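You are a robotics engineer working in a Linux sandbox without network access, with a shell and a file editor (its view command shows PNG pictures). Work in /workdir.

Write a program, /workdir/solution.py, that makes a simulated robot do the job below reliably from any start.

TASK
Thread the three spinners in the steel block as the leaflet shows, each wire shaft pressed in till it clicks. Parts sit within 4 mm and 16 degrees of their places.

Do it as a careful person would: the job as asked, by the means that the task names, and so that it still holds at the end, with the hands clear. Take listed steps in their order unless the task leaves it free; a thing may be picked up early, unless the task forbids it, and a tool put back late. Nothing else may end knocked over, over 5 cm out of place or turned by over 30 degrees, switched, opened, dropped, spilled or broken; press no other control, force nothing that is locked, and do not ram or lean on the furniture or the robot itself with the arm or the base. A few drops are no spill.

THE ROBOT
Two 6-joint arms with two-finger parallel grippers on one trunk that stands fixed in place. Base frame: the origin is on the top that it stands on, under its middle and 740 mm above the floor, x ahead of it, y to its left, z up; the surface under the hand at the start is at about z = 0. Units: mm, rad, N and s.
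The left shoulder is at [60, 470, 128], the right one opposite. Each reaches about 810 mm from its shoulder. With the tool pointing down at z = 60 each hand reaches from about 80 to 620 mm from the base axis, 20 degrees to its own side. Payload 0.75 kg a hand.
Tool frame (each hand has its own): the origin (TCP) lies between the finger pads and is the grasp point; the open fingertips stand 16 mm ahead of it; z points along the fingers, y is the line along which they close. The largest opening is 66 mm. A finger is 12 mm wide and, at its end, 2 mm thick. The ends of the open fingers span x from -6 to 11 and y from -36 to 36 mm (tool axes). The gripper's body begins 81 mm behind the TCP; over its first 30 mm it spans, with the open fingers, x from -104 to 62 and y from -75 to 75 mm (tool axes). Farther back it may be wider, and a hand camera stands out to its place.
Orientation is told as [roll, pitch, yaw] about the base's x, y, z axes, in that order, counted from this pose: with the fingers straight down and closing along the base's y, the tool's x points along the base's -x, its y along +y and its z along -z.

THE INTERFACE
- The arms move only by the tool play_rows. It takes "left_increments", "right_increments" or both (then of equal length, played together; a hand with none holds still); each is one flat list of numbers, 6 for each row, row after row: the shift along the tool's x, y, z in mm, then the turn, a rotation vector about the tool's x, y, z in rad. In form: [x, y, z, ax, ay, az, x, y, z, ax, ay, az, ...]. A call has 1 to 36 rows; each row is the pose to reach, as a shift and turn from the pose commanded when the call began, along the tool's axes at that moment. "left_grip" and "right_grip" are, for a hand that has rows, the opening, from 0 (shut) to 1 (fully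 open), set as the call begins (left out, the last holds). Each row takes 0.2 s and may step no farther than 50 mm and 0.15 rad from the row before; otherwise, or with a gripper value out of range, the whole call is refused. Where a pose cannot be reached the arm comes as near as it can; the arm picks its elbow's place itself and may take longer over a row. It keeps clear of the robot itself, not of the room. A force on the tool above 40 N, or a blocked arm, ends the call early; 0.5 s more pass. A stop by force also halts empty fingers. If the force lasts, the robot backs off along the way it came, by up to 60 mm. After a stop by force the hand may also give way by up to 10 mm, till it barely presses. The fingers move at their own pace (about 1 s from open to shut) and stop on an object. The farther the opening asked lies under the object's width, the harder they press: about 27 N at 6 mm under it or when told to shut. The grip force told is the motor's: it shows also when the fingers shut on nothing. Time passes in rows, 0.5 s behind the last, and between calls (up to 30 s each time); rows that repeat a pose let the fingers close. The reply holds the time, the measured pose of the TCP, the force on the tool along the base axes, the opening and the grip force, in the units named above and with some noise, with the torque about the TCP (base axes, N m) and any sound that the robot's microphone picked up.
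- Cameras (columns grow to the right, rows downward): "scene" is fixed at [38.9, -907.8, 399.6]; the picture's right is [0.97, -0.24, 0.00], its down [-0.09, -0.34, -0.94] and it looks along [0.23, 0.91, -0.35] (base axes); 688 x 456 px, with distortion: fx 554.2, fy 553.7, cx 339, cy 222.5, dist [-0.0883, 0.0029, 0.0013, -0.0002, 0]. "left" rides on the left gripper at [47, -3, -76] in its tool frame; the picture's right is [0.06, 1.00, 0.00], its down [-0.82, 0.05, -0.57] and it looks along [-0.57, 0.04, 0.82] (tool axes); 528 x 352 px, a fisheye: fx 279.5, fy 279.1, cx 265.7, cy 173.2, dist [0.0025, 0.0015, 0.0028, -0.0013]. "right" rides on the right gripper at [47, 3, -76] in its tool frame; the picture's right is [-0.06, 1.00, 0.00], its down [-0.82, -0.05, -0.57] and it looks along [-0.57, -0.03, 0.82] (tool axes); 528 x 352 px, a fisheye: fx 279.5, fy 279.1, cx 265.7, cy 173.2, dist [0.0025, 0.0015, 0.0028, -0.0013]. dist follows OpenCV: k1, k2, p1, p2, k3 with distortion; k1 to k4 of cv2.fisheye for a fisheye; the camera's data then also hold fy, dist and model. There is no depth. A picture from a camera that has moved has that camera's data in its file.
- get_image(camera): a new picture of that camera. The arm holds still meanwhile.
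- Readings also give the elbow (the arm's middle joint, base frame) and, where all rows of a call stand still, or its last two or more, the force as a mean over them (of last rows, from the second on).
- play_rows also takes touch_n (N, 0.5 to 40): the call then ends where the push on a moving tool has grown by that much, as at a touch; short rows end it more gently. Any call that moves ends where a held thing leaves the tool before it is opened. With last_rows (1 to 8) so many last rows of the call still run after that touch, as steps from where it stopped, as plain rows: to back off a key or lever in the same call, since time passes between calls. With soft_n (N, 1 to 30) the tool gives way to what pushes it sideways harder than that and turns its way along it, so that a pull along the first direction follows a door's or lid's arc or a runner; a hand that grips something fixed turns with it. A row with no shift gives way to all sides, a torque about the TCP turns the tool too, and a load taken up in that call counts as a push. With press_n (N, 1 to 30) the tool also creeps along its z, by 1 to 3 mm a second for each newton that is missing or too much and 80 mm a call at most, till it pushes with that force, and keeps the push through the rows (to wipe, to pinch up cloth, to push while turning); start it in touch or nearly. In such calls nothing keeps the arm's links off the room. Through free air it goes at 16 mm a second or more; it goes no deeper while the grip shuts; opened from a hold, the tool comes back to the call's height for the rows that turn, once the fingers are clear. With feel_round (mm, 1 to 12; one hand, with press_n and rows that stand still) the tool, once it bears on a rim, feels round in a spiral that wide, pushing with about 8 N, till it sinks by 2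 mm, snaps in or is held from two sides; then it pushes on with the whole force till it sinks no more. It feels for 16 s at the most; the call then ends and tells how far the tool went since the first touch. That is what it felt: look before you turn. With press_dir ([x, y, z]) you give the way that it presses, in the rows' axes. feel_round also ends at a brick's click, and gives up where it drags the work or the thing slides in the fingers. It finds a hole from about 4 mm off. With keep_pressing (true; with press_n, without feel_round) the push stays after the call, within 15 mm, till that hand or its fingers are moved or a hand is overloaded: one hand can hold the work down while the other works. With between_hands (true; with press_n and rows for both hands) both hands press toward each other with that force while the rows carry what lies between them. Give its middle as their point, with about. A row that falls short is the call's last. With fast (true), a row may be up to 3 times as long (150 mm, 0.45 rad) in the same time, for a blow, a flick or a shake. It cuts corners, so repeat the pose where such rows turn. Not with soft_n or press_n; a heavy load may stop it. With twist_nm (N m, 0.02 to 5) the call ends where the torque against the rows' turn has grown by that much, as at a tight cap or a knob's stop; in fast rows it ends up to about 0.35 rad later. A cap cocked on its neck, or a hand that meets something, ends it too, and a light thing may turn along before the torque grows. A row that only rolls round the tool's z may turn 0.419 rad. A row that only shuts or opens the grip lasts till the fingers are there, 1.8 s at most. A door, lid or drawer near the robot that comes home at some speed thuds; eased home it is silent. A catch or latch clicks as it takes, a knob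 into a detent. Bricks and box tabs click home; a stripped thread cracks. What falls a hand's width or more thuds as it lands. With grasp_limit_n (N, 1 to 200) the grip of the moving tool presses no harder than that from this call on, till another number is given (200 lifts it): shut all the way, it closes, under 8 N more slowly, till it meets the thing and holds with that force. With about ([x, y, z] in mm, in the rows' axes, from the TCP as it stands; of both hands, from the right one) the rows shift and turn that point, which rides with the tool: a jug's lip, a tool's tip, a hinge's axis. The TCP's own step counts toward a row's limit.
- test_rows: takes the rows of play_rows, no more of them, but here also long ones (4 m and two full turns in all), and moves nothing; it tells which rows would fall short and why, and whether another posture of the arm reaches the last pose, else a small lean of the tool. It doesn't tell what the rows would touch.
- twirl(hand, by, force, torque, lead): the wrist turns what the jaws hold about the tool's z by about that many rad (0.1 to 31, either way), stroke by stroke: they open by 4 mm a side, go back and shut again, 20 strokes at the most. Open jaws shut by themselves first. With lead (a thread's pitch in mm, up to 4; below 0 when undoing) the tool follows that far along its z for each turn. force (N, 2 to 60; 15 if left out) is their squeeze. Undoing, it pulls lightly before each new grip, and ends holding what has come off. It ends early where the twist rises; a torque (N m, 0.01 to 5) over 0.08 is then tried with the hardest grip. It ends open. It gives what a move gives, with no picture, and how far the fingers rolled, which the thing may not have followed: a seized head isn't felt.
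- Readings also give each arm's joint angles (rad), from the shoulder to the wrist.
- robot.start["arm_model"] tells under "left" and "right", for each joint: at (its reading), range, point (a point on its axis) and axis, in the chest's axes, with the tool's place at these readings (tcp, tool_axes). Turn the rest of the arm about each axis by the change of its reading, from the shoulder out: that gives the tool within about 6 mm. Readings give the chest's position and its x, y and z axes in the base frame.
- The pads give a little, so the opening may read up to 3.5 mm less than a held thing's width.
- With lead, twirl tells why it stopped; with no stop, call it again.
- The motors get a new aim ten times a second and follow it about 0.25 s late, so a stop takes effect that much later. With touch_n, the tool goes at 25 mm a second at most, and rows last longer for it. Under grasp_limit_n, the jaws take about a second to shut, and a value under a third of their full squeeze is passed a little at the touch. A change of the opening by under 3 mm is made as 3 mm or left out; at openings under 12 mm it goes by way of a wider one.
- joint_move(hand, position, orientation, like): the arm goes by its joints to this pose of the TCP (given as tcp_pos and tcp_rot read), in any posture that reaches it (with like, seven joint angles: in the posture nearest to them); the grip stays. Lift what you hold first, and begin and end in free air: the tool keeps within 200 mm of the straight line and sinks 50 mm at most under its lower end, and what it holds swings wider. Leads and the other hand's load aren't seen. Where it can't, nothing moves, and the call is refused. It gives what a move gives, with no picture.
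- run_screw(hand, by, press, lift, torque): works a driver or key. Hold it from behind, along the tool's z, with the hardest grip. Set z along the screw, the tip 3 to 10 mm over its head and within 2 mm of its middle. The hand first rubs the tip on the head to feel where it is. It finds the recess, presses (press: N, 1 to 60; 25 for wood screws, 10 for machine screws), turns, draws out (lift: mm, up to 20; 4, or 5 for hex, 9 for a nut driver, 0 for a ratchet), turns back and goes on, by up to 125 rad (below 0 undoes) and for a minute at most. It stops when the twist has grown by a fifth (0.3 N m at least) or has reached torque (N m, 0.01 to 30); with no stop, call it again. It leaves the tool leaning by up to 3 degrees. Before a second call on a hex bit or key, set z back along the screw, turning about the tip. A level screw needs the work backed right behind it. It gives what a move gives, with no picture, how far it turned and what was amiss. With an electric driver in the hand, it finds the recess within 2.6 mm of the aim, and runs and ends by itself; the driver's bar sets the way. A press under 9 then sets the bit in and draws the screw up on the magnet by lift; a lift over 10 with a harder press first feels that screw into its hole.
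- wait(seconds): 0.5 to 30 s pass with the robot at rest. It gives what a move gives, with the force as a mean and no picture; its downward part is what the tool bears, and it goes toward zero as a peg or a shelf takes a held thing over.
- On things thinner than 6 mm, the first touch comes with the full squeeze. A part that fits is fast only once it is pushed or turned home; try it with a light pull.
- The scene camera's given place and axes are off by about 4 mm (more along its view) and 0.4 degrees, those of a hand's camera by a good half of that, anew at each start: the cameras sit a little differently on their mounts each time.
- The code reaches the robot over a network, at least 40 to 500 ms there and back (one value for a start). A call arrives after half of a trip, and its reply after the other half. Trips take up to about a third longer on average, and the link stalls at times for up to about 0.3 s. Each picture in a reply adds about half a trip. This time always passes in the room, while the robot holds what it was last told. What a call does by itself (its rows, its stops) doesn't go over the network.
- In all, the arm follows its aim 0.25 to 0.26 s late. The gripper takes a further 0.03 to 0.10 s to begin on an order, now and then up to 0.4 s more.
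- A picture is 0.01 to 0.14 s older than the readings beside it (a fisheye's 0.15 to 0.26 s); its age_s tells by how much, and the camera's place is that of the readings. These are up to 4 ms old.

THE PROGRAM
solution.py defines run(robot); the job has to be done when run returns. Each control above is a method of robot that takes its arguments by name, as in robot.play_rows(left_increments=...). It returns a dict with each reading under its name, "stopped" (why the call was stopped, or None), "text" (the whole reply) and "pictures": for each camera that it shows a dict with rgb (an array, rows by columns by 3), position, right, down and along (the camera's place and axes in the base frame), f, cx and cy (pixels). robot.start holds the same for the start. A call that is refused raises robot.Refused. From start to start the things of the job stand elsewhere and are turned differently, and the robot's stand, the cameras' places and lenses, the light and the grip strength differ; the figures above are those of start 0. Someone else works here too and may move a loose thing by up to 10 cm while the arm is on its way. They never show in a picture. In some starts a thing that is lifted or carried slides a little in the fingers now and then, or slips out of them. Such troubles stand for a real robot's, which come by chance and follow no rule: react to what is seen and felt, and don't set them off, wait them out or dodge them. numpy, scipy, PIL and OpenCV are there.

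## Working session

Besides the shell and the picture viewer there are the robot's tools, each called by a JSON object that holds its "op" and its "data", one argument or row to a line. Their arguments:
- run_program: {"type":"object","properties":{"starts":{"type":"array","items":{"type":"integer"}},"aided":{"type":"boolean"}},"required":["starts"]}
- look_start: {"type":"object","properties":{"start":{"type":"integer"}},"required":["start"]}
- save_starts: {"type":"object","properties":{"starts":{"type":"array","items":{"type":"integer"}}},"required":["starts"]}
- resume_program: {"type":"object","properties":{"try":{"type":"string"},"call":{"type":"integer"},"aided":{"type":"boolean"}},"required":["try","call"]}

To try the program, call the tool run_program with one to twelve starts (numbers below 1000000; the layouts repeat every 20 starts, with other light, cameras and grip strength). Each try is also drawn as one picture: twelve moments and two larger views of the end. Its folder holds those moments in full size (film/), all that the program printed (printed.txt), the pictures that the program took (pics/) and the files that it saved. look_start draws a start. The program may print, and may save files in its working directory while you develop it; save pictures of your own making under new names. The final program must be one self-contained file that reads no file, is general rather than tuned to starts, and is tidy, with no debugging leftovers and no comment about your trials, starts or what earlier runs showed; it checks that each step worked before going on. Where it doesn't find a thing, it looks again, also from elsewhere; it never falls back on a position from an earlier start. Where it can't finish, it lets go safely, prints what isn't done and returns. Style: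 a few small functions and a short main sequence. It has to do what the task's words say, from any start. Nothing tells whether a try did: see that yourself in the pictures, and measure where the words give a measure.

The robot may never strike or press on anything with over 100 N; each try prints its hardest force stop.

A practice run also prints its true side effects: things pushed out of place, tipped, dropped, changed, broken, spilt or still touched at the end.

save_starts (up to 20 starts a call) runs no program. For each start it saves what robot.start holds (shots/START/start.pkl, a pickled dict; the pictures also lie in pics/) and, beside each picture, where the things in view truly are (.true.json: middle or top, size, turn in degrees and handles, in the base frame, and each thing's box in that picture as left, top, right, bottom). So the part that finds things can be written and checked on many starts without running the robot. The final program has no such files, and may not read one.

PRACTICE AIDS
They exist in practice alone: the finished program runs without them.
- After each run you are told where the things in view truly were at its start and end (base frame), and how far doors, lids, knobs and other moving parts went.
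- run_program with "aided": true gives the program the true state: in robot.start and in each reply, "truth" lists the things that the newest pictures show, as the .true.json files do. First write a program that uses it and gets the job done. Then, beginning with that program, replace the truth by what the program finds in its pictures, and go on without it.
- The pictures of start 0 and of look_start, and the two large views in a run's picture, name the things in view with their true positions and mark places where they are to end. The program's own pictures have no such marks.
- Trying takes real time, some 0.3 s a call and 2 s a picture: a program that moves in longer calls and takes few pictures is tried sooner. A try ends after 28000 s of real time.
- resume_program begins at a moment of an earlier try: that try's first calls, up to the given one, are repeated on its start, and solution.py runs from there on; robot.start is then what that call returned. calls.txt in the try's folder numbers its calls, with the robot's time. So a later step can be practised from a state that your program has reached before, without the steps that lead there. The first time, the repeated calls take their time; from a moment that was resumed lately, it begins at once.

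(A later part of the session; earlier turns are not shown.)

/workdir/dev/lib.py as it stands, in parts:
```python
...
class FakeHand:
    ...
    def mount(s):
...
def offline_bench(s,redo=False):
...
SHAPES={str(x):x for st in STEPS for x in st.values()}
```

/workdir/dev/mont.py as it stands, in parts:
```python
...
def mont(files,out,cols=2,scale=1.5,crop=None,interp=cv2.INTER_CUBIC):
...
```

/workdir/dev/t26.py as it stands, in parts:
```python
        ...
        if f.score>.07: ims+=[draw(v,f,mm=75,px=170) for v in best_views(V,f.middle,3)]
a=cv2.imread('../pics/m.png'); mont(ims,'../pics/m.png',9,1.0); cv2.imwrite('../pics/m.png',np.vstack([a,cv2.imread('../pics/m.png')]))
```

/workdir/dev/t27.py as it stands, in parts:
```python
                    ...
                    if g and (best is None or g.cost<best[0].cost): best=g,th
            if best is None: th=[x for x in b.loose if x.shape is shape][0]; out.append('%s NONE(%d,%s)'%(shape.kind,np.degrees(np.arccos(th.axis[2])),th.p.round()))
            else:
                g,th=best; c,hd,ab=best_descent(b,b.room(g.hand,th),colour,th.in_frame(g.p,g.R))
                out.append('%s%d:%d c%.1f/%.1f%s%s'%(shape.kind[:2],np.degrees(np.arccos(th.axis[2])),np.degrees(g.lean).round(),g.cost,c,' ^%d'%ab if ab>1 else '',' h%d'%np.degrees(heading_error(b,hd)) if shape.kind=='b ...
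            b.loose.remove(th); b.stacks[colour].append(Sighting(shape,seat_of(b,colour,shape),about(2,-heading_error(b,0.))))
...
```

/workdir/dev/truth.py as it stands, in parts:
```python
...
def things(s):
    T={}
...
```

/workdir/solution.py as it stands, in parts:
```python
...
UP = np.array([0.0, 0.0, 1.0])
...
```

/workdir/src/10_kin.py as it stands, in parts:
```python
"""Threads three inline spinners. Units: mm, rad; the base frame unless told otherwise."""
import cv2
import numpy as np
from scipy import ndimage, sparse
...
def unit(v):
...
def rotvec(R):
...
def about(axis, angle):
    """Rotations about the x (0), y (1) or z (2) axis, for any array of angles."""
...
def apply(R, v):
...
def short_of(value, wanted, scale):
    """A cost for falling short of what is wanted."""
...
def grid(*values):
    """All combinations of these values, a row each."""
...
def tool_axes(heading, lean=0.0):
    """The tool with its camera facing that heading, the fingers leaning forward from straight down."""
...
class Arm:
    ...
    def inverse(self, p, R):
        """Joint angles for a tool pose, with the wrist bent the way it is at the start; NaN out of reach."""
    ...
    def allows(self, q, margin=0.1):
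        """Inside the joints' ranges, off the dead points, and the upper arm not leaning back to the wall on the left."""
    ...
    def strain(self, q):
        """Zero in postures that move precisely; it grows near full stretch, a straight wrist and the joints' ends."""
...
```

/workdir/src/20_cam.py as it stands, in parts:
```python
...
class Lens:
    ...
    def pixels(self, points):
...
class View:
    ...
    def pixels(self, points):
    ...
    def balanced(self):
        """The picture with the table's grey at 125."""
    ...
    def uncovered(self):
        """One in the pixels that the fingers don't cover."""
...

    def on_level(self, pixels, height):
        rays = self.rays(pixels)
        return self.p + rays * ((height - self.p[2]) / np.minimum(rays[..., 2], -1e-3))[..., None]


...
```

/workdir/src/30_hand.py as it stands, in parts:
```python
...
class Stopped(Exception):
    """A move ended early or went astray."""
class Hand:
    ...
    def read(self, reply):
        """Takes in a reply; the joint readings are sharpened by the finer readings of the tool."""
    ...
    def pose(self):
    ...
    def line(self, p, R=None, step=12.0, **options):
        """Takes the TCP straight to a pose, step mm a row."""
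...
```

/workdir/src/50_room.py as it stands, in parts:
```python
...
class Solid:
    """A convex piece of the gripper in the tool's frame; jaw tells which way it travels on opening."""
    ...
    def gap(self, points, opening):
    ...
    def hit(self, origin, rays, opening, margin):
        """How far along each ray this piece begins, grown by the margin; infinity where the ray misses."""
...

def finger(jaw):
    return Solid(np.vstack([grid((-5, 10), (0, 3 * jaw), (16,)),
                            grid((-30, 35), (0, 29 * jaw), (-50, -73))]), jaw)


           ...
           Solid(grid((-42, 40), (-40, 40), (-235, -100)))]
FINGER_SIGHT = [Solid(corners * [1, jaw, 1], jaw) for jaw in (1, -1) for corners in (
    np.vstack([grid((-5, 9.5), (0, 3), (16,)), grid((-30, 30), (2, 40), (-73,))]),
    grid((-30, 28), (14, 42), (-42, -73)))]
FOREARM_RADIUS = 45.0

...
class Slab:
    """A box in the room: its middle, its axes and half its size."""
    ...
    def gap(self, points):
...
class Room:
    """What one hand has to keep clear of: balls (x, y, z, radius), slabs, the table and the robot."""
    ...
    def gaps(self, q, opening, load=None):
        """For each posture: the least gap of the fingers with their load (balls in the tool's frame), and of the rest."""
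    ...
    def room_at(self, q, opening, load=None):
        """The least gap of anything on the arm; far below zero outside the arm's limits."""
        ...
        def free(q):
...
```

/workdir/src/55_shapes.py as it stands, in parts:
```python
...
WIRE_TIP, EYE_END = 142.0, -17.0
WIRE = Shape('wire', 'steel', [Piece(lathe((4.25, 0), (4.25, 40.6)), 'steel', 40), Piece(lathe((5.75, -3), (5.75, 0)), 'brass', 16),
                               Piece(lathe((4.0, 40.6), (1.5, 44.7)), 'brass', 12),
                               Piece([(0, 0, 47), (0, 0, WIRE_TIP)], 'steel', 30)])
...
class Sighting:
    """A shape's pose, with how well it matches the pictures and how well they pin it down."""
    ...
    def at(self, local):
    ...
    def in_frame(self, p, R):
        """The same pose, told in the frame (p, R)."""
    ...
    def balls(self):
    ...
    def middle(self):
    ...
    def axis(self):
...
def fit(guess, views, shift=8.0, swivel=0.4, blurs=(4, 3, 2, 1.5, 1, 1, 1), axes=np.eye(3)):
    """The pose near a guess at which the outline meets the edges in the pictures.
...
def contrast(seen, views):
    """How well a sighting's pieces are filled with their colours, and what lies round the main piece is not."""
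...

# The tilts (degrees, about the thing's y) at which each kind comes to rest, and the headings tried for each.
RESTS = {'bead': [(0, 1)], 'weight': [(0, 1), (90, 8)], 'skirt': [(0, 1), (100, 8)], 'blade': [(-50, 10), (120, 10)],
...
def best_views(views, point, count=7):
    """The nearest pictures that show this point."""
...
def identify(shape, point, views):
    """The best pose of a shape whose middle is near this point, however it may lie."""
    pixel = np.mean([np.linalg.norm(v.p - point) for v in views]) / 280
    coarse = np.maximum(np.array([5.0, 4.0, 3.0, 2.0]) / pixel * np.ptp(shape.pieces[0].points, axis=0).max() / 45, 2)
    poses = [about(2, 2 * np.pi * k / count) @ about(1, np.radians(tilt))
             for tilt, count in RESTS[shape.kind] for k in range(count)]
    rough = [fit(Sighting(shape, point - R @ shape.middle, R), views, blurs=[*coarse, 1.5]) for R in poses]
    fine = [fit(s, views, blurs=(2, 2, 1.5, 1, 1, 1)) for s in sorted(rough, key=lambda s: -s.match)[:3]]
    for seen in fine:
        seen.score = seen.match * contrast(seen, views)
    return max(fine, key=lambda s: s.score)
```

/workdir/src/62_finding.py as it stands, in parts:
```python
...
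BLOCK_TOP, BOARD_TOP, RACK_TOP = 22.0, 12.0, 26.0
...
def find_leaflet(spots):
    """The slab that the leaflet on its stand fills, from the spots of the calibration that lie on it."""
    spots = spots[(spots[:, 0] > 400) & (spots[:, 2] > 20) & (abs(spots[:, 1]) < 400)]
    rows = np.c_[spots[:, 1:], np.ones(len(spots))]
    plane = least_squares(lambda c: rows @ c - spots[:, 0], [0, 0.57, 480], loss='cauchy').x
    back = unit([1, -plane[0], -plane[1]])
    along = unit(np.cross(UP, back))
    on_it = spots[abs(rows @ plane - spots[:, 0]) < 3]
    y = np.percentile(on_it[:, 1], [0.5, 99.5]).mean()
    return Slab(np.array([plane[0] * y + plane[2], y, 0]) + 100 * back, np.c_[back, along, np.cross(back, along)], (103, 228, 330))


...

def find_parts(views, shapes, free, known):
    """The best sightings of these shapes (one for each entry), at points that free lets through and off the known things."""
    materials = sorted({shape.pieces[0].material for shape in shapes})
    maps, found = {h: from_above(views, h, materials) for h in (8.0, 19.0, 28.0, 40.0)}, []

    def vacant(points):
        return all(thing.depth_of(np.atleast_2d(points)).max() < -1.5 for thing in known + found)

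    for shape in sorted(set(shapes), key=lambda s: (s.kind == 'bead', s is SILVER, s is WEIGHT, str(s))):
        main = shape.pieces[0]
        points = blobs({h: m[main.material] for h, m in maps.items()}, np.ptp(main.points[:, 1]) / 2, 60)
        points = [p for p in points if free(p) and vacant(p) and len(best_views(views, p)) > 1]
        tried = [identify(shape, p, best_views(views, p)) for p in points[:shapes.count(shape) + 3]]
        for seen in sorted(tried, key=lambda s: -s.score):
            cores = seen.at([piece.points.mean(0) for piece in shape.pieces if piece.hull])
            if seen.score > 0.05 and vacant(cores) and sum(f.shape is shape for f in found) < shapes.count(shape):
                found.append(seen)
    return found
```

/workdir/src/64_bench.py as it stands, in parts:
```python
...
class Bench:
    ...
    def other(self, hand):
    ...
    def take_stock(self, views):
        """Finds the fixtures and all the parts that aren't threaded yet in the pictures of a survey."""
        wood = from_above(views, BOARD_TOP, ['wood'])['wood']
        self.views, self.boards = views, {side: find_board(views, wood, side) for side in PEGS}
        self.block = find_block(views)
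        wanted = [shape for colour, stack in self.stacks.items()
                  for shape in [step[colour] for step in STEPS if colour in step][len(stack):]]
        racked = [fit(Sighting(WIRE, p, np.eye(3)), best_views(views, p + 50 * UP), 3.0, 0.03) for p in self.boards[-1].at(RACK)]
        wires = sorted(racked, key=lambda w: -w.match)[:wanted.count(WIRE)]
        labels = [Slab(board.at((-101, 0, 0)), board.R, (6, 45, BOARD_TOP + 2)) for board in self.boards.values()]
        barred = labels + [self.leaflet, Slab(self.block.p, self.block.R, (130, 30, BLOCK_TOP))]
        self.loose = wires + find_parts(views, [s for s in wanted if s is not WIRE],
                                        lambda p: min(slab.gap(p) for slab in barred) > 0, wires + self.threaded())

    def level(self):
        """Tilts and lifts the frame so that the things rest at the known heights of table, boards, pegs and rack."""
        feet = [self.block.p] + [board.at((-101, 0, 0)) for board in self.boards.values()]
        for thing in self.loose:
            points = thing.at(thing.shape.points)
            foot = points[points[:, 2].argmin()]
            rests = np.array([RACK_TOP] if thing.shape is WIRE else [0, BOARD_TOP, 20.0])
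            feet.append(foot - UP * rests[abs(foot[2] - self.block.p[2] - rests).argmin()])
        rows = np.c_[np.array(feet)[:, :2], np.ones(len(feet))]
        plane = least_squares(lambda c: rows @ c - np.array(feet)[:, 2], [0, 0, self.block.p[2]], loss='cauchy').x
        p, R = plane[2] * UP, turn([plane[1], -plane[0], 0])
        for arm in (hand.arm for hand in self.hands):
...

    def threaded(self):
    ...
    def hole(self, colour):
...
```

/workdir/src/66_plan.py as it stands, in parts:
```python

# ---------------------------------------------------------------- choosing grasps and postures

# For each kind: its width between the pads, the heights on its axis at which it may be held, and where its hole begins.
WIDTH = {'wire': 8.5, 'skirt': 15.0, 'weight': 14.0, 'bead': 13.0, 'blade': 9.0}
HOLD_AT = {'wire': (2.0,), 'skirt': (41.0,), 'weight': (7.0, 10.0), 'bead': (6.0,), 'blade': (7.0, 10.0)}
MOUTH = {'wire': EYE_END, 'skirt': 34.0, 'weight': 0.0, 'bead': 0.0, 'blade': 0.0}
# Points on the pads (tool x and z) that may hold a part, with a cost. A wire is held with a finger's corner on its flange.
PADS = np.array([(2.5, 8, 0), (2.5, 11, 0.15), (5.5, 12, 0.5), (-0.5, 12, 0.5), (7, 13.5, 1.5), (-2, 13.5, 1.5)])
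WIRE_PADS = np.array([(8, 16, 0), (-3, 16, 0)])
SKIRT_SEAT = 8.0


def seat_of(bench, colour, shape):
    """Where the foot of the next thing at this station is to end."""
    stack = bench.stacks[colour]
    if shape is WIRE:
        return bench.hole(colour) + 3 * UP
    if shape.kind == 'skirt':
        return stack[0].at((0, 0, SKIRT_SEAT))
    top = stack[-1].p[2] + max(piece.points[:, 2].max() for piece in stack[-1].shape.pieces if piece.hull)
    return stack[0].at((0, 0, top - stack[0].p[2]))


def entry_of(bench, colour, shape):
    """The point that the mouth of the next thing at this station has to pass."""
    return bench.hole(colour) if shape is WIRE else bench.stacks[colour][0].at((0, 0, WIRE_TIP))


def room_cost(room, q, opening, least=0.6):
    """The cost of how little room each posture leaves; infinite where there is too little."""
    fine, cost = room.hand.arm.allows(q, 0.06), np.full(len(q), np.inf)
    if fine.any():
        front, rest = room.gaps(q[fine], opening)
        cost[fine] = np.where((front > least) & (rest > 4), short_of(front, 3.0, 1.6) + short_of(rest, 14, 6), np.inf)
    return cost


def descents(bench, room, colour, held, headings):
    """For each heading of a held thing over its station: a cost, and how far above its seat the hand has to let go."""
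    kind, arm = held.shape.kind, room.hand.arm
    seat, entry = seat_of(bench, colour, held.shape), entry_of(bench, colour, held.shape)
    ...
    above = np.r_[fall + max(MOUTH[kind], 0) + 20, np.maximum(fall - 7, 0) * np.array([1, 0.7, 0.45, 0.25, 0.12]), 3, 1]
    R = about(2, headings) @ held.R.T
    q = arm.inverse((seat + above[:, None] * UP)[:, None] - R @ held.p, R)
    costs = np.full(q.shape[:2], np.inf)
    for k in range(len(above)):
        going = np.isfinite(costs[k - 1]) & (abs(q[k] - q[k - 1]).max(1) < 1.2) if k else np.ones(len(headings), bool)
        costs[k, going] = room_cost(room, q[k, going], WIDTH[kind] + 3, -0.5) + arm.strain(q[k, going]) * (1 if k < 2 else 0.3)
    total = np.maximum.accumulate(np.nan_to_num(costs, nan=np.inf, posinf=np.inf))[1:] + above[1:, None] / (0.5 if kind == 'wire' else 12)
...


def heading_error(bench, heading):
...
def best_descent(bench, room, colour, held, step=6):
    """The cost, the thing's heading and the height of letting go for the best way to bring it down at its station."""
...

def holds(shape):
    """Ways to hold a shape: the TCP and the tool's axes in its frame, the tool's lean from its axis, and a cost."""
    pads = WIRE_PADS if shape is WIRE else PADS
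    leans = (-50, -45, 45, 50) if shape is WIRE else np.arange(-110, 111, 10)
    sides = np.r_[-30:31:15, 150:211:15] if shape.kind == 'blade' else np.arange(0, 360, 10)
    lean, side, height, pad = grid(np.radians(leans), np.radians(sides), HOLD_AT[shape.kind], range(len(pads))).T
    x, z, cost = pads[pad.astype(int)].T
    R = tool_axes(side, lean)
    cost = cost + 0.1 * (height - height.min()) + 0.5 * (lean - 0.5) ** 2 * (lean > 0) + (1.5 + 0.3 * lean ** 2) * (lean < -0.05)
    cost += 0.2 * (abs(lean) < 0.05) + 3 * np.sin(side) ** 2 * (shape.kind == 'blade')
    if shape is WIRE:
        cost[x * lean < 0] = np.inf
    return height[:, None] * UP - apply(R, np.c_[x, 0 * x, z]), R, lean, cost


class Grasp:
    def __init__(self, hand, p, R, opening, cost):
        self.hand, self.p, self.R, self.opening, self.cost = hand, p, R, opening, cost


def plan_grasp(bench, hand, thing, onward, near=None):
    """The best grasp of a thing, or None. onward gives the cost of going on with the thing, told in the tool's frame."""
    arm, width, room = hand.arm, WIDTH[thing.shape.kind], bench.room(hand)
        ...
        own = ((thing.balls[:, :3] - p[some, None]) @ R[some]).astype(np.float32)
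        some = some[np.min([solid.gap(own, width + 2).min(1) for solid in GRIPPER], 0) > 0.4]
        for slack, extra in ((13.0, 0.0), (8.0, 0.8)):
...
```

```bash
cd /workdir && python3 - <<'E'
p='src/50_room.py'; s=open(p).read()
a=s.index("def finger(jaw)"); b=s.index("FOREARM_RADIUS =")
s=s[:a]+'''FINGERS = [Solid(corners * [1, jaw, 1], jaw) for corners in (
    np.vstack([grid((-5, 9.5), (0, 3), 16), grid((-30, 30), (0, 40), -73)]),
    grid((-30, 30), (14, 42), (-42, -73))) for jaw in (1, -1)]
GRIPPER = FINGERS + [Solid(grid((-25, 25), (-79, 79), (-103, -72))), Solid(grid((20, 64), (-12, 12), (-96, -71))),
                     Solid(grid((-121, -35), (-25, 25), (-143, -95))), Solid(grid((-42, 40), (-40, 40), (-235, -100)))]
'''+s[b:]
open(p,'w').write(s)
p='src/20_cam.py'; s=open(p).read(); s=s.replace('FINGER_SIGHT','FINGERS'); open(p,'w').write(s)

p='src/66_plan.py'; s=open(p).read()
a=s.index("# For each kind"); b=s.index("SKIRT_SEAT")
s=s[:a]+'''# For each kind: its width between the pads, the stretch of its axis along which they touch, and where its hole begins.
WIDTH = {'wire': 8.5, 'skirt': 15.0, 'weight': 14.0, 'bead': 13.0, 'blade': 9.0}
TOUCH = {'wire': (2, 2), 'skirt': (37, 46), 'weight': (5, 12), 'bead': (6, 6), 'blade': (3, 13)}
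MOUTH = {'wire': EYE_END, 'skirt': 34.0, 'weight': 0.0, 'bead': 0.0, 'blade': 0.0}
'''+s[b:]
a=s.index("def holds("); b=s.index("class Grasp")
s=s[:a]+'''def holds(shape):
    """Ways to hold a shape: the TCP and the tool's axes in its frame, the tool's lean from its axis, and a cost.

    A wire is held with a corner of the fingertips just above its flange, to press on it there.
    """
    sides = np.r_[-20:21:10, 160:201:10] if shape.kind == 'blade' else np.arange(0, 360, 10)
    if shape is WIRE:
        lean, side, z = grid(np.radians((-50, -45, 45, 50, 55)), np.radians(sides), 16).T
        x = np.where(lean > 0, 8.0, -3.5)
    else:
        lean, side, x, z = grid(np.radians(np.arange(-110, 111, 10)), np.radians(sides), (-3, 0, 2.5, 5, 8), (8, 10.5, 13, 15.5)).T
    R, touch = tool_axes(side, lean), np.linspace(*TOUCH[shape.kind], 6)
    pad = np.c_[x, 0 * x, z]
    on_pad = pad[:, None] + (touch - touch.mean())[:, None] * R[:, None, 2]
    firm = np.clip(np.minimum(7.25 - abs(on_pad[..., 0] - 2.25), 16 - on_pad[..., 2]) / 5, 0, 1).mean(1)
    cost = np.where(lean > 0, 0.5 * (lean - 0.5) ** 2, 0.4 + 1.2 * np.minimum(-2 * lean, 1) + 0.3 * lean ** 2)
    if shape is not WIRE:
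        cost += np.where(firm > 0.25, 5 * (1 - firm) ** 2, np.inf) + 8 * np.sin(side) ** 2 * (shape.kind == 'blade')
    return touch.mean() * UP - apply(R, pad), R, lean, cost


'''+s[b:]
s=s.replace("some = some[np.min([solid.gap(own, width + 2).min(1) for solid in GRIPPER], 0) > 0.4]","some = some[np.min([solid.gap(own, width + 2).min(1) for solid in GRIPPER], 0) > 0]")
open(p,'w').write(s)

p='src/55_shapes.py'; s=open(p).read()
s=s.replace("blurs=[*coarse, 1.5]) for R in poses]","swivel=swivel, blurs=[*coarse, 1.5]) for R in poses]").replace("fit(s, views, blurs=(2, 2, 1.5, 1, 1, 1))","fit(s, views, swivel=swivel, blurs=(2, 2, 1.5, 1, 1, 1))")
s=s.replace("    rough = [fit(","    swivel = 0.01 if shape.kind == 'bead' else 0.4\n    rough = [fit(")
open(p,'w').write(s)
E
cd dev; cat > t29.py <<'E'
from lib import *
KIND={'brass bullet weight':'weight','spinner blade':'blade','spinner skirt':'skirt','spinner bead':'bead'}
_id=identify; TR=[]
def identify(*a):
    r=_id(*a); TR.append(r); return r
for s in map(int,sys.argv[1:]):
    TR.clear(); b,D=offline_bench(s,True); o=[]
    for k,shape in SHAPES.items():
        if shape is WIRE: continue
        own=[x for x in TR if x.shape is shape]; F=[f for f in b.loose if f.shape is shape]
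        good=[x.score for x in own if any(np.linalg.norm(x.middle-f.middle)<9 for f in F)]; bad=[x for x in own if not any(np.linalg.norm(x.middle-f.middle)<9 for f in F)]
        w=max(bad,key=lambda x:x.score) if bad else None
        if w and w.score>0.6*min(good): o.append('%s %.2f/%.2f%s'%(k,min(good),w.score,w.middle.round()))
    print(s,len(b.loose),*o)
    for T in D['truth']:
        if T['name'] in KIND:
            d,f=min([(np.linalg.norm(f.middle[:2]-T['centre'][:2]),f) for f in b.loose if f.shape.kind==KIND[T['name']]],key=lambda x:x[0]); tilt=np.degrees(np.arccos(f.axis[2]))
            if d>19 or (abs(tilt-T.get('tilt',0))>10): print('   BAD',f.shape,T['centre'],'%.0f'%d,'%.0f'%tilt,T.get('tilt'))
E
(python3 t29.py 0 1 2 3 4 5 > /tmp/a 2>&1 & python3 t29.py 6 7 8 9 10 11 > /tmp/b 2>&1; wait; cat /tmp/a /tmp/b)
```

```text
0 19
1 19
2 19
3 19
4 19
   BAD brass weight [471.0, 178.0, 7.0] 1 79 90
5 19
6 19
   BAD brass weight [446.0, 320.0, 7.0] 130 0 90
7 19
   BAD brass weight [472.0, 419.0, 7.0] 230 3 90
8 19
9 19
10 19
11 19
```

```bash
cd /workdir && python3 - <<'E'
p='src/62_finding.py'; s=open(p).read()
s=s.replace('''def find_parts(views, shapes, free, known):
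    """The best sightings of these shapes (one for each entry), at points that free lets through and off the known things."""
''','''def find_parts(views, shapes, likely, known):
    """The best sightings of these shapes (one for each entry), off the known things. likely rates a shape at a point."""
''').replace("if free(p) and vacant(p)","if likely(shape, p) and vacant(p)").replace("key=lambda s: -s.score):\n            cores","key=lambda s: -s.score * likely(shape, s.middle + 3 * UP)):\n            cores")
open(p,'w').write(s)
p='src/64_bench.py'; s=open(p).read()
a=s.index("        labels = ["); b=s.index("    def level(")
s=s[:a]+'''        self.loose = wires + find_parts(views, [s for s in wanted if s is not WIRE], self.likely, wires + self.threaded())

    def likely(self, shape, point):
        """Nil inside the leaflet, the block and the boards' labels, and low far from the board that a shape belongs to."""
        barred = [Slab(board.at((-101, 0, 0)), board.R, (6, 45, BOARD_TOP + 2)) for board in self.boards.values()]
        barred += [self.leaflet, Slab(self.block.p, self.block.R, (130, 30, BLOCK_TOP))]
        home = self.boards[1 if shape.kind in ('bead', 'blade') else -1]
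        return all(slab.gap(point) > 0 for slab in barred) * (1.0 if np.linalg.norm(point - home.p) < 280 else 0.4)

'''+s[b:]
open(p,'w').write(s)
E
cd dev; (python3 t29.py 0 1 2 3 4 5 > /tmp/a 2>&1 & python3 t29.py 6 7 8 9 10 11 > /tmp/b 2>&1; wait; cat /tmp/a /tmp/b|grep BAD)
python3 - <<'E'
s=open('t27.py').read()
s=s.replace("            if best is None:","            if best and best[0].cost<2.6: pass\n            elif best is None:").replace("            else:\n                g,th=best;","            if best: g,th=best\n            if best and g.cost>=2.6:\n                g,th=best;")
open('t27.py','w').write(s)
E
(python3 t27.py 0 1 2 3 4 5 > /tmp/a 2>&1 & python3 t27.py 6 7 8 9 10 11 > /tmp/b 2>&1; wait; cat /tmp/a /tmp/b)
```

```text
   BAD brass weight [471.0, 178.0, 7.0] 1 79 90
0 52s we87:90 c5.9/1.6 ^19 | bl45:40 c6.6/1.0 h-29 | bl43:40 c8.4/1.4 h-95 | bl121:90 c3.1/1.7 ^3 h54
1 58s wire NONE(0,[ 428.  184.   30.]) | we0:40 c5.6/2.1 ^19 | blade NONE(59,[ 463. -351.    0.]) | blade NONE(61,[ 390. -194.    1.]) | bl59:40 c3.3/0.1 h0
2 46s sk103:100 c5.6/2.6 ^23 | bl44:60 c3.4/1.1 h-36 | bl59:60 c4.7/1.0 h-12 | bl59:50 c2.8/0.1 h0
3 55s skirt NONE(99,[ 402.  127.   16.]) | we83:80 c3.3/0.1 | bl121:100 c3.1/1.7 ^4 h-54 | bl45:10 c3.0/0.1 h0 | bl122:90 c3.2/1.5 ^3 h-77
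4 69s sk103:110 c7.5/5.4 ^65 | we1:40 c4.4/2.1 ^19 | weight NONE(79,[ 484.  174.    4.]) | bl44:-10 c4.7/0.3 h0 | blade NONE(61,[ 386. -200.    2.]) | bl29:60 c3.6/1.3 h72
5 74s sk103:-100 c11.4/7.8 ^93 | we0:20 c3.2/0.4 ^3 | bl44:40 c3.6/1.3 h72 | bl32:30 c5.2/1.4 h102 | bl59:60 c3.4/1.3 h72
6 89s sk102:-100 c12.1/7.8 ^93 | we87:90 c3.2/0.8 ^9 | we0:30 c5.3/0.1 | bl44:-30 c4.3/1.2 h60 | blade NONE(45,[ 275. -249.   14.])
7 58s sk103:-100 c11.2/7.8 ^93 | bl44:30 c3.0/1.1 h42 | blade NONE(40,[ 386. -193.   14.]) | bl45:40 c2.7/1.1 h42
8 59s wi0:45 c12.8/1.7 | we91:-90 c11.3/5.8 ^55 | bl59:60 c3.5/1.1 h-42 | bl121:110 c4.5/2.2 ^10 h108 | bl44:60 c3.3/1.0 h-29
9 49s sk103:100 c3.3/1.9 ^23 | bl59:60 c3.6/1.3 h72 | blade NONE(42,[ 291. -373.   13.]) | bl44:50 c5.5/1.1 h48
10 50s sk102:-100 c10.6/7.8 ^93 | be0:50 c3.2/3.2 ^37 | blade NONE(60,[ 476. -181.    2.]) | blade NONE(60,[ 409. -329.    2.]) | blade NONE(121,[ 487. -217.   14.])
11 92s wi0:45 c3.4/1.8 | sk102:-80 c6.7/3.5 ^41 | sk104:110 c7.9/5.7 ^65 | we1:20 c5.1/0.2 | bl44:-10 c3.8/0.1 h0
```

```bash
cd /workdir/dev && cat > t30.py <<'E'
from lib import *
ims=[]
for s,X in ((1,(428,184)),(1,(463,-351)),(1,(390,-194)),(3,(402,127)),(4,(484,174)),(4,(386,-200)),(6,(275,-249)),(7,(386,-193)),(9,(291,-373)),(10,(476,-181)),(10,(409,-329)),(8,(382,189))):
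    b,D=offline_bench(s); X=np.r_[X,10.]; v=max(best_views(b.views,X,9),key=lambda v:unit(v.p-X)[2])
    G=X+np.dstack([np.mgrid[125:-125:-.66,125:-125:-.66].transpose(1,2,0),np.zeros((379,379))]); u=v.pixels(G).astype(np.float32)
    im=np.clip(cv2.remap(v.balanced(),u[...,0],u[...,1],cv2.INTER_CUBIC)[...,::-1]*1.3,0,255).astype(np.uint8).copy()
    L=b.leaflet; e=[L.middle+L.axes@[-103,k*228,z] for k in (-1,1) for z in (0,)]; pts=[(int((125-(p[1]-X[1]))/.66),int((125-(p[0]-X[0]))/.66)) for p in e]; cv2.line(im,*pts,(0,0,255),1)
    cv2.circle(im,(189,189),4,(255,0,255),1); cv2.putText(im,'%d %s'%(s,X[:2]),(2,14),0,.5,(0,255,255)); ims.append(im)
mont(ims,'../pics/m.png',4,1.0)
E
python3 t30.py
```

```text
(no output)
```

View /workdir/pics/m.png

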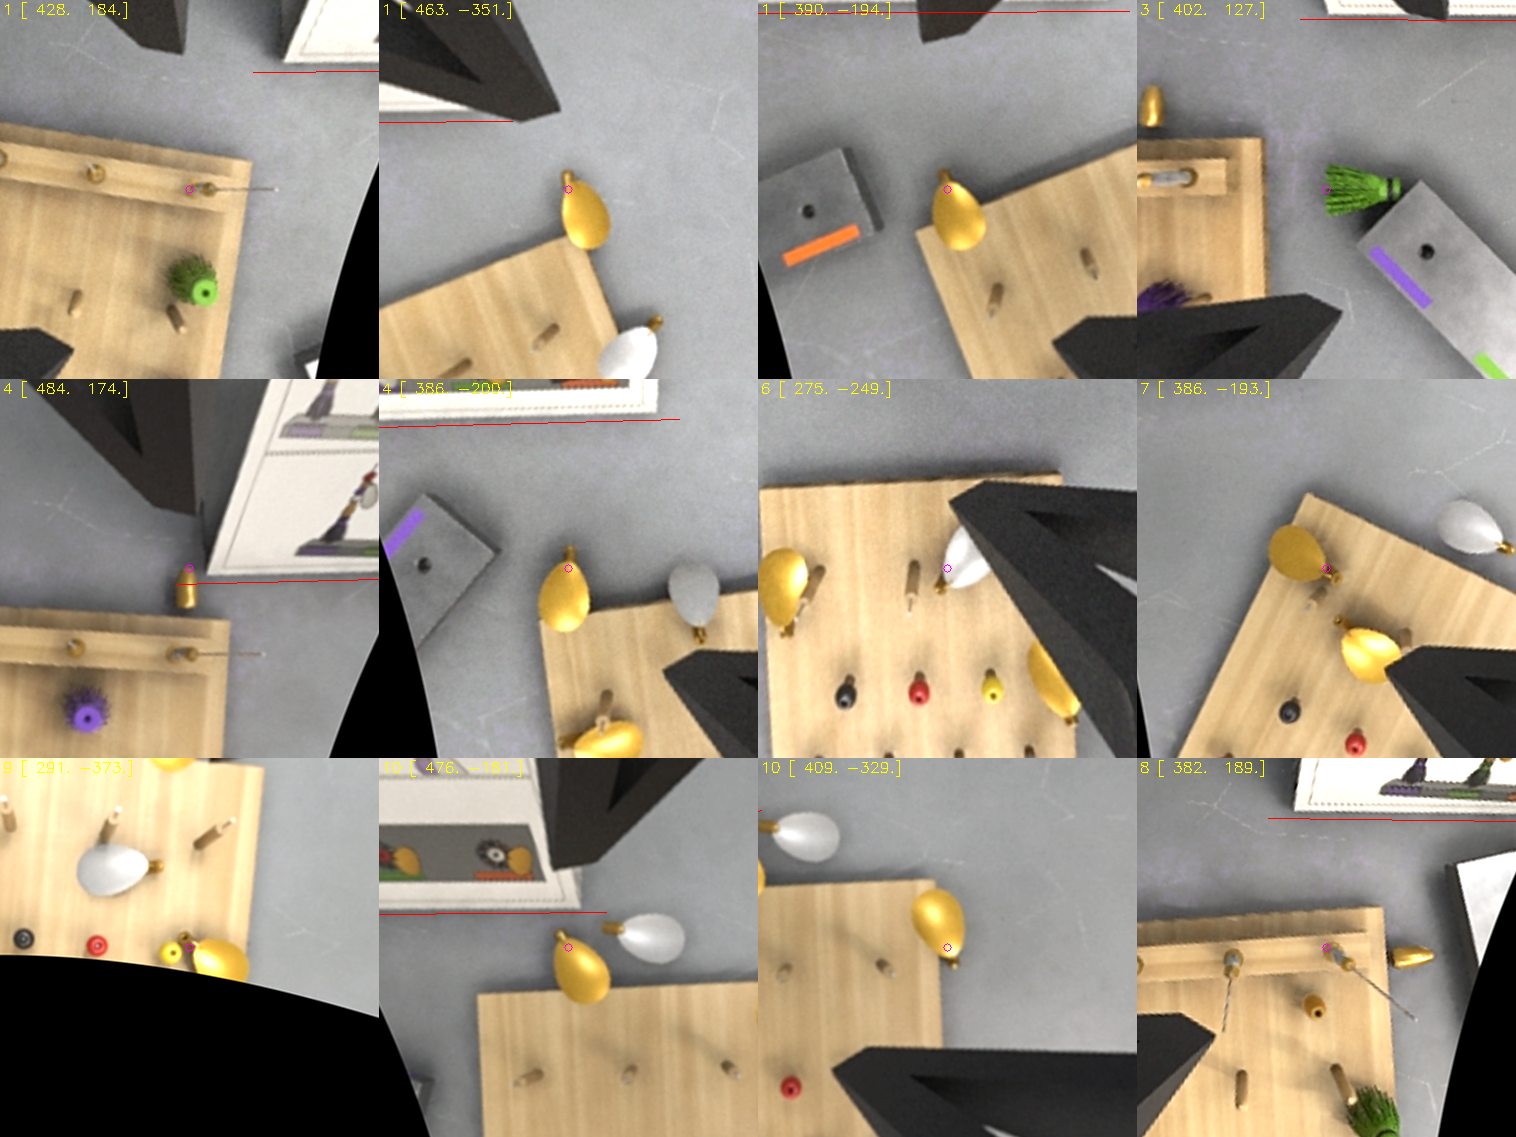

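```bash
cd /workdir
sed -i 's/(103, 228, 330)/(102, 215, 330)/' src/62_finding.py
python3 - <<'E'
p='src/66_plan.py'; s=open(p).read()
s='''

# ---------------------------------------------------------------- choosing grasps and postures

class Site:
    """Where a kind of thing can be held: its width there, the ends of the line on which the pads touch, and a cost."""

    def __init__(self, width, low, high, cost=0.0, force=200.0):
        self.width, self.touch, self.cost, self.force = width, np.linspace(low, high, 6), cost, force


SITES = {'wire': [Site(8.5, 2 * UP, 2 * UP)],
         'skirt': [Site(15.0, 37 * UP, 46 * UP), Site(29.6, 8 * UP, 14 * UP, 6.0, 8.0)],
         'weight': [Site(14.0, 5 * UP, 12 * UP)],
         'bead': [Site(13.0, 6 * UP, 6 * UP)],
         'blade': [Site(9.0, 3 * UP, 13 * UP), Site(33.4, (20.5, 0, -12.5), (22.0, 0, -15.5), 4.0, 12.0)]}
# The height on each kind's axis that has to meet the hole or the wire's tip.
MOUTH = {'wire': EYE_END, 'skirt': 34.0, 'weight': 0.0, 'bead': 0.0, 'blade': 0.0}
SKIRT_SEAT = 8.0


class Held(Sighting):
    """A thing in a hand, told in the tool's frame."""

    def __init__(self, thing, site):
        super().__init__(thing.shape, thing.p, thing.R)
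        self.site, self.score = site, thing.score

    def tool_pose(self, foot, axes):
        """The TCP and the tool's axes that put the thing in this pose."""
        R = axes @ self.R.T
        return foot - R @ self.p, R

    def load(self):
        """A few balls that hold the thing."""
        points = self.balls[:, :3] if self.shape is not WIRE else np.vstack([self.balls[:, :3], self.at(EYE_END * UP)])
        points = points[np.unique(points // 9, axis=0, return_index=True)[1]]
        return np.c_[points, np.full(len(points), 3.0)]


'''+s[s.index("def seat_of"):]
s=s.replace("    R = about(2, headings) @ held.R.T\n    q = arm.inverse((seat + above[:, None] * UP)[:, None] - R @ held.p, R)\n","    q = arm.inverse(*held.tool_pose((seat + above[:, None] * UP)[:, None], about(2, headings)))\n").replace("WIDTH[kind] + 3","held.site.width + 3")
s=s[:s.index("def holds(")]+'''def holds(shape, site):
    """Ways to hold a shape at a site: the TCP and the tool's axes in its frame, a cost, and groups of like ways.

    A wire is held with a corner of the fingertips just above its flange, to press on it there.
    """
    sides = np.arange(0, 360, 10) if shape.kind != 'blade' else (0, 180) if site.cost else np.r_[-20:21:10, 160:201:10]
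    if shape is WIRE:
        lean, side, z = grid(np.radians((-50, -45, 45, 50, 55)), np.radians(sides), 16).T
        x = np.where(lean > 0, 8.0, -3.5)
    else:
        lean, side, x, z = grid(np.radians(np.arange(-170, 181, 10)), np.radians(sides), (-3, 0, 2.5, 5, 8), (8, 10.5, 13, 15.5)).T
    R, pad, middle = tool_axes(side, lean), np.c_[x, 0 * x, z], site.touch.mean(0)
    on_pad = pad[:, None] + (site.touch - middle) @ R
    firm = np.clip(np.minimum(7.25 - abs(on_pad[..., 0] - 2.25), 16 - on_pad[..., 2]) / 5, 0, 1).mean(1)
    cost = site.cost + (shape.kind == 'blade') * 8 * np.sin(side) ** 2
    if shape is not WIRE:
        cost += np.where(firm > 0.25, 5 * (1 - firm) ** 2, np.inf)
    return middle - apply(R, pad), R, cost, lean + 10 * (shape.kind == 'blade') * (np.cos(side) < 0)


def threading_cost(bench, hand, colour):
    """Rates a way of holding a thing by how well it can be seen and brought down at this station."""
    room = bench.room(hand)

    def cost(held):
        lean = np.arctan2(-held.axis[0], -held.axis[2])
        if abs(lean) > 1.95:
            return np.inf
        sight = 0.5 * (lean - 0.5) ** 2 if lean > 0 else 0.4 + 1.2 * min(-2 * lean, 1) + 0.3 * lean ** 2
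        return sight + best_descent(bench, room, colour, held, 15)[0]
    return cost


class Grasp:
    def __init__(self, hand, thing, site, p, R, opening, cost):
        self.hand, self.thing, self.site, self.p, self.R, self.opening, self.cost = hand, thing, site, p, R, opening, cost


def plan_grasp(bench, hand, thing, onward, near=None, limit=np.inf):
    """The best grasp of a thing that costs less than the limit, or None.

    onward rates each way of holding it for what is to follow; near are tool axes to keep to.
    """
    arm, room, best = hand.arm, bench.room(hand), None
    if thing.shape.kind != 'blade' and thing.axis[2] < 0.99:
        level = unit(np.cross(UP, thing.axis))
        thing.R = np.c_[np.cross(level, thing.axis), level, thing.axis]
    for site in SITES[thing.shape.kind]:
        local_p, local_R, cost, group = holds(thing.shape, site)
        p, R = thing.at(local_p), thing.R @ local_R
        q = arm.inverse(p, R)
        cost = cost + arm.strain(q) + 6 * R[:, 2, 1] ** 2 + 0.4 * R[:, 2, 0] ** 2
        if near is not None:
            cost += np.minimum(4 * np.linalg.norm(rotvec(R @ near.T), axis=1), 1.0)
        cost[~(arm.allows(q, 0.08) & (R[:, 2, 2] < -0.3) & (cost < limit))] = np.inf
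        for value in np.unique(group[np.isfinite(cost)]):
            k = np.flatnonzero(group == value)[cost[group == value].argmin()]
            cost[group == value] += onward(Held(thing.in_frame(p[k], R[k]), site))
        order = np.argsort(cost)
        for first in range(0, len(order), 150):
            some = order[first:first + 150]
            some = some[cost[some] < limit]
            if not len(some):
                break
            own = ((thing.balls[:, :3] - p[some, None]) @ R[some]).astype(np.float32)
            some = some[np.min([solid.gap(own, site.width + 2).min(1) for solid in GRIPPER], 0) > 0]
            for slack, extra in ((13.0, 0.0), (8.0, 0.8)):
                total = cost[some] + extra + approach_cost(room, p[some], R[some], site.width + slack)
                if total.min(initial=np.inf) < limit:
                    k, limit = some[total.argmin()], total.min()
                    best = Grasp(hand, thing, site, p[k], R[k], site.width + slack, limit)
    return best


def approach_cost(room, p, R, opening):
    """The cost of the tightest place on the way along the fingers to each pose."""
    worst = np.zeros(len(p))
    for back in (0, 8, 16, 26):
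        going = np.isfinite(worst)
        q = room.hand.arm.inverse(p[going] - back * R[going, :, 2], R[going])
        worst[going] = np.maximum(worst[going], room_cost(room, q, opening))
    return worst


def viewpoint(room, points, p, R, cost, load=None):
    """The best of these tool poses for a picture of some points, as joint angles."""
    hand, (eye, axes) = room.hand, room.hand.mount()
    q = hand.arm.inverse(p, R)
    local = (points - p[:, None]) @ R - eye
    rays, away = unit(local), np.linalg.norm(local, axis=-1)
    seen = (abs(hand.lens.pixels(local @ axes) - hand.lens.centre) < [235, 155]).all(-1)
    seen &= np.min([finger.hit(eye, rays, hand.opening, 2.0) for finger in FINGERS], 0) > away
    for ball in () if load is None else load:
        seen &= np.linalg.norm(np.cross(rays, ball[:3] - eye), axis=-1) > ball[3] + 3
    gap = room.room_at(q, hand.opening, load)
    cost = np.where(gap > 5, cost + 6 * (1 - seen.mean(1)) + away.mean(1) / 50 + short_of(gap, 14, 7) + hand.arm.strain(q), np.inf)
    if np.isinf(cost.min()):
        raise Stopped('no place to look from')
    return q[cost.argmin()]


def viewpoints_beside(room, points, p, R, load=None):
    """Two postures for pictures of some points, to either side of a pose and with its axes."""
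    aside = unit(R[:, 1] * [1, 1, 0])
    frame, found = np.array([np.cross(aside, UP), aside, UP]), []
    for side in (-1, 1):
        offsets = grid((-60, -40, -20, 0, 20, 40, 60), side * np.array([-5, 8, 18, 28, 40]), (-30, -15, 0, 15, 35, 60, 100))
        cost = np.linalg.norm(offsets[:, ::2], axis=1) / 70 + ((offsets[:, 1] * side - 30) / 16) ** 2
        found.append(viewpoint(room, points, p + offsets @ frame, R, cost, load))
    return sorted(found, key=lambda q: np.linalg.norm(q - room.hand.joints))


def side_view(room, thing):
    """A posture near the present one for a picture of a thing from the side."""
    heading, lean, y, z = grid(np.radians(np.arange(0, 360, 15)), np.radians((20, 35, 50)), (-10, 10), (38, 60)).T
    R = tool_axes(heading, lean)
    p = thing.middle - apply(R, np.c_[0 * y + 15, y, z])
    cost = np.linalg.norm(np.nan_to_num(room.hand.arm.inverse(p, R)) - room.hand.joints, axis=1) + (lean - 0.8) ** 2
    return viewpoint(room, few(thing.balls), p, R, cost)


def few(balls):
    return balls[::len(balls) // 25 + 1, :3]
'''
open(p,'w').write(s)
p='src/20_cam.py'; s=open(p).read()
s=s.replace('''    def on_level(''','''    def without(self, held):
        """The same picture, with a thing in the hand counted as cover."""
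        view = copy.copy(self)
        view.clear = self.uncovered().copy()
        for piece in held.shape.pieces:
            corners = self.pixels(held.at(piece.points) @ self.tool_R.T + self.tool_p).round().astype(np.int32)
            cv2.fillConvexPoly(view.clear, cv2.convexHull(corners), 0)
        view.clear = cv2.erode(view.clear, np.ones((5, 5), np.uint8))
        return view

    def on_level(''')
open(p,'w').write(s)
p='src/10_kin.py'; s=open(p).read(); s=s.replace("import cv2\n","import copy\n\nimport cv2\n"); open(p,'w').write(s)
p='src/55_shapes.py'; s=open(p).read()
s=s.replace('''    fine = [fit(s, views, swivel=swivel, blurs=(2, 2, 1.5, 1, 1, 1)) for s in sorted(rough, key=lambda s: -s.match)[:3]]
    for seen in fine:
        seen.score = seen.match * contrast(seen, views)
    return max(fine, key=lambda s: s.score)
''','''    return best_fit(sorted(rough, key=lambda s: -s.match)[:3], views, swivel=swivel, blurs=(2, 2, 1.5, 1, 1, 1))
''').replace('''# The tilts (degrees''','''def best_fit(guesses, views, **options):
    """Of the fits that start from these guesses, the one whose outline and colours agree best with the pictures."""
    fits = [fit(guess, views, **options) for guess in guesses]
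    for seen in fits:
        seen.score = seen.match * contrast(seen, views)
    return max(fits, key=lambda s: s.score)


# The tilts (degrees''')
open(p,'w').write(s)
E
cd dev; python3 - <<'E'
from lib import *
P=GOLD.pieces[0].points; print(P[np.argsort(-P[:,1])[:4]])
E
cat > t27.py <<'E'
from lib import *
def lean_of(h): return np.degrees(np.arctan2(-h.axis[0],-h.axis[2]))
for s in map(int,sys.argv[1:]):
    b,D=offline_bench(s); out=[]; t=time.time()
    for step in STEPS:
        for colour in sorted(step,key=lambda c:-np.linalg.norm(b.hole(c)-b.hands[0].arm.shoulder)):
            shape=step[colour]; g=None
            for hand in b.hands:
                for th in [x for x in b.loose if x.shape is shape]:
                    if th.p[1]*hand.side>60: continue
                    g=plan_grasp(b,hand,th,threading_cost(b,hand,colour),limit=g.cost if g else 20) or g
            if g is None or g.cost>7:
                th=g.thing if g else [x for x in b.loose if x.shape is shape][0]; a=plan_grasp(b,b.hands[int(th.p[1]<0)],th,lambda h:0)
                out.append('ANY %s(%d,%s) %s'%(shape.kind,np.degrees(np.arccos(th.axis[2])),th.p.round(),'%.1f w%d'%(a.cost,a.site.width) if a else 'NONE'))
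            if g: th=g.thing
            if g and g.cost>=3:
                held=Held(th.in_frame(g.p,g.R),g.site); c,hd,ab=best_descent(b,b.room(g.hand,th),colour,held)
                out.append('%s%d:%.0f w%d c%.1f/%.1f%s%s'%(shape.kind[:2],np.degrees(np.arccos(th.axis[2])),lean_of(held),g.site.width,g.cost,c,' ^%d'%ab if ab>3 else '',' h%d'%np.degrees(heading_error(b,hd)) if shape.kind=='blade' else ''))
            b.loose.remove(th); b.stacks[colour].append(Sighting(shape,seat_of(b,colour,shape),about(2,-heading_error(b,0.))))
    print(s,'%.0fs'%(time.time()-t),' | '.join(out),flush=True)
E
(python3 t27.py 0 1 2 3 4 5 > /tmp/a 2>&1 & python3 t27.py 6 7 8 9 10 11 > /tmp/b 2>&1; wait; cat /tmp/a /tmp/b)
```

```text
[[ 20.39  16.68 -13.16]
 [ 21.91  16.56 -16.36]
 [ 18.84  16.35  -9.88]
 [ 23.39  15.96 -19.39]]
0 49s we87:90 w14 c4.5/0.2 | bl45:40 w9 c6.8/1.2 h-65 | ANY blade(43,[ 386. -435.    2.]) 6.5 w9 | bl43:30 w9 c8.0/1.3 h-78 | bl121:90 w9 c3.2/1.7 ^3 h54
1 55s we1:40 w14 c4.9/2.2 ^19 | ANY blade(59,[ 463. -351.    0.]) NONE | ANY blade(61,[ 390. -194.    1.]) NONE | bl59:40 w9 c3.4/0.1 h0
2 41s sk103:100 w15 c5.0/2.1 ^23 | bl44:60 w9 c3.2/1.0 h-12 | bl59:60 w9 c4.9/1.1 h-36
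3 53s ANY skirt(99,[ 402.  127.   16.]) 6.0 w29 | sk99:100 w29 c12.0/5.1 ^41 | we83:80 w14 c3.3/0.1 | bl45:10 w9 c3.2/0.1 h0 | bl121:100 w9 c3.2/1.7 ^4 h-54 | bl122:90 w9 c3.3/1.5 h-77
4 70s ANY skirt(103,[ 307.  409.   17.]) 0.9 w15 | sk103:100 w15 c7.4/1.9 ^23 | we1:40 w14 c4.5/2.1 ^19 | ANY weight(79,[ 484.  174.    4.]) NONE | bl44:-10 w9 c5.0/0.3 h0 | ANY blade(61,[ 386. -200.    2.]) 6.7 w33 | bl61:80 w33 c9.0/1.4 h96 | bl29:60 w9 c3.7/1.3 h72
5 54s ANY skirt(103,[ 263.  456.   16.]) 1.2 w15 | sk103:-100 w15 c11.4/7.8 ^93 | bl44:40 w9 c3.6/1.3 h72 | bl32:30 w9 c5.2/1.4 h102 | bl59:60 w9 c3.4/1.3 h72
6 86s ANY skirt(102,[ 231.  455.   14.]) 1.8 w15 | sk102:-100 w15 c12.1/7.8 ^93 | we0:30 w14 c5.8/0.1 | bl44:-30 w9 c4.3/1.2 h60 | ANY blade(45,[ 275. -249.   14.]) 9.0 w33 | bl45:30 w33 c10.2/0.3 h0
7 58s ANY skirt(103,[ 342.  457.   17.]) 0.9 w15 | sk103:-100 w15 c11.2/7.8 ^93 | bl44:30 w9 c3.0/1.1 h42 | bl40:30 w33 c6.7/0.1 h0
8 52s ANY weight(91,[ 374.  145.    6.]) 2.2 w14 | we91:-90 w14 c9.3/4.6 ^55 | bl59:60 w9 c3.5/1.2 h-65 | bl121:110 w9 c4.7/2.3 ^10 h119 | bl44:60 w9 c3.3/1.0 h-29
9 52s sk103:100 w15 c3.3/1.9 ^23 | bl59:60 w9 c3.6/1.3 h72 | ANY blade(42,[ 291. -373.   13.]) NONE | bl44:50 w9 c5.5/1.1 h48
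10 44s ANY skirt(102,[ 316.  441.   17.]) 0.4 w15 | sk102:-100 w15 c10.6/7.8 ^93 | be0:50 w13 c3.5/3.1 ^37 | ANY blade(60,[ 476. -181.    2.]) NONE | ANY blade(60,[ 409. -329.    2.]) NONE | ANY blade(121,[ 487. -217.   14.]) 1.3 w9
11 69s ANY skirt(104,[ 421.  407.   18.]) 0.4 w15 | sk104:110 w15 c7.9/6.8 ^65 | sk102:-80 w15 c6.8/3.5 ^41 | we1:10 w14 c5.1/inf ^79 | bl44:-10 w9 c4.0/0.1 h0
```

```bash
cd /workdir/dev && python3 - <<'E'
p='../src/66_plan.py'; s=open(p).read()
s=s.replace("(-3, 0, 2.5, 5, 8), (8, 10.5, 13, 15.5)).T","(-5.5, -3, 0, 2.5, 5, 7.5, 10), (8, 10.5, 12.5, 14.5)).T").replace("firm > 0.25","firm > 0.15")
open(p,'w').write(s)
E
cat > t31.py <<'E'
from lib import *
for s,X in ((1,(463,-351)),(1,(390,-194)),(4,(484,174)),(9,(291,-373)),(10,(476,-181)),(10,(409,-329))):
    b,D=offline_bench(s); th=min(b.loose,key=lambda t:np.linalg.norm(t.p[:2]-X)); hand=b.hands[int(X[1]<0)]; b.loose=[x for x in b.loose if x is th or x.shape.kind==th.shape.kind]
    room=b.room(hand); g=plan_grasp(b,hand,th,lambda h:0); print(s,th.shape,th.p,'low',th.at(th.shape.points)[:,2].min().round(1),g and (g.cost,g.site.width))
    for site in SITES[th.shape.kind]:
        lp,lR,cost,group=holds(th.shape,site); p,R=th.at(lp),th.R@lR; q=hand.arm.inverse(p,R); ok=np.isfinite(cost)&hand.arm.allows(q,.08)&(R[:,2,2]<-.3); p,R,q,lp=p[ok],R[ok],q[ok],lp[ok]
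        own=np.min([x.gap((th.balls[:,:3]-p[:,None])@R,site.width+2).min(1) for x in GRIPPER],0); f,r=room.gaps(q,site.width+8); f2,_=Room(hand,b.other(hand),[],room.slabs).gaps(q,site.width+8)
        m=np.minimum(own,np.minimum(f-.6,r-4)); k=m.argmax(); print('   ',site.width,th.at(site.touch.mean(0)),ok.sum(),(own>0).sum(),(f>.6).sum(),(r>4).sum(),'best own %.1f front %.1f slabs %.1f rest %.1f'%(own[k],f[k],f2[k],r[k]))
E
python3 t31.py
```

```text
1 gold blade [ 462.71 -351.19    0.15] low -3.7 (np.float64(7.138258120166986), 9.0)
    9.0 [ 469.56 -350.81    4.26] 2186 191 1 1145 best own 0.9 front 0.7 slabs 0.8 rest 24.9
    33.4 [ 442.09 -363.61    8.4 ] 480 480 0 223 best own 1.0 front -3.8 slabs -3.8 rest 25.3
1 gold blade [ 389.63 -193.92    1.42] low -2.5 (np.float64(2.2248083252560247), 9.0)
    9.0 [ 396.18 -191.33    5.22] 2338 173 32 1014 best own 1.0 front 2.0 slabs 3.1 rest 23.3
    33.4 [ 368.62 -201.73   13.46] 501 501 0 262 best own 1.0 front -0.5 slabs -0.5 rest 16.7
4 brass weight [ 484.11  174.34    3.57] low -2.4 (np.float64(4.915157293753667), 14.0)
    14.0 [ 475.98  176.25    5.18] 5049 5049 10 315 best own 1.3 front 0.5 slabs 0.5 rest 8.9
9 gold blade [ 291.47 -373.41   12.63] low 9.6 (np.float64(7.0208892547503075), 33.4)
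    9.0 [ 294.51 -368.88   18.48] 2650 493 0 1046 best own -2.5 front -1.8 slabs 0.6 rest 2.0
    33.4 [ 276.22 -393.35   16.83] 496 496 39 284 best own 1.0 front 1.9 slabs 1.9 rest 29.0
10 gold blade [ 475.66 -180.71    1.52] low -2.4 (np.float64(6.047617377094042), 9.0)
    9.0 [ 481.7  -177.2     5.42] 2042 69 13 238 best own 0.8 front 1.2 slabs 1.9 rest 6.9
    33.4 [ 455.94 -191.73   13.23] 266 266 0 0 best own 1.0 front -0.9 slabs -0.9 rest 3.9
10 gold blade [ 408.81 -329.32    1.63] low -2.3 None
    9.0 [ 402.36 -331.9     5.6 ] 1499 137 0 408 best own 1.1 front -1.3 slabs -1.3 rest 4.9
    33.4 [ 429.96 -321.11   13.16] 173 173 0 49 best own 1.0 front -0.9 slabs -0.9 rest 8.5
```

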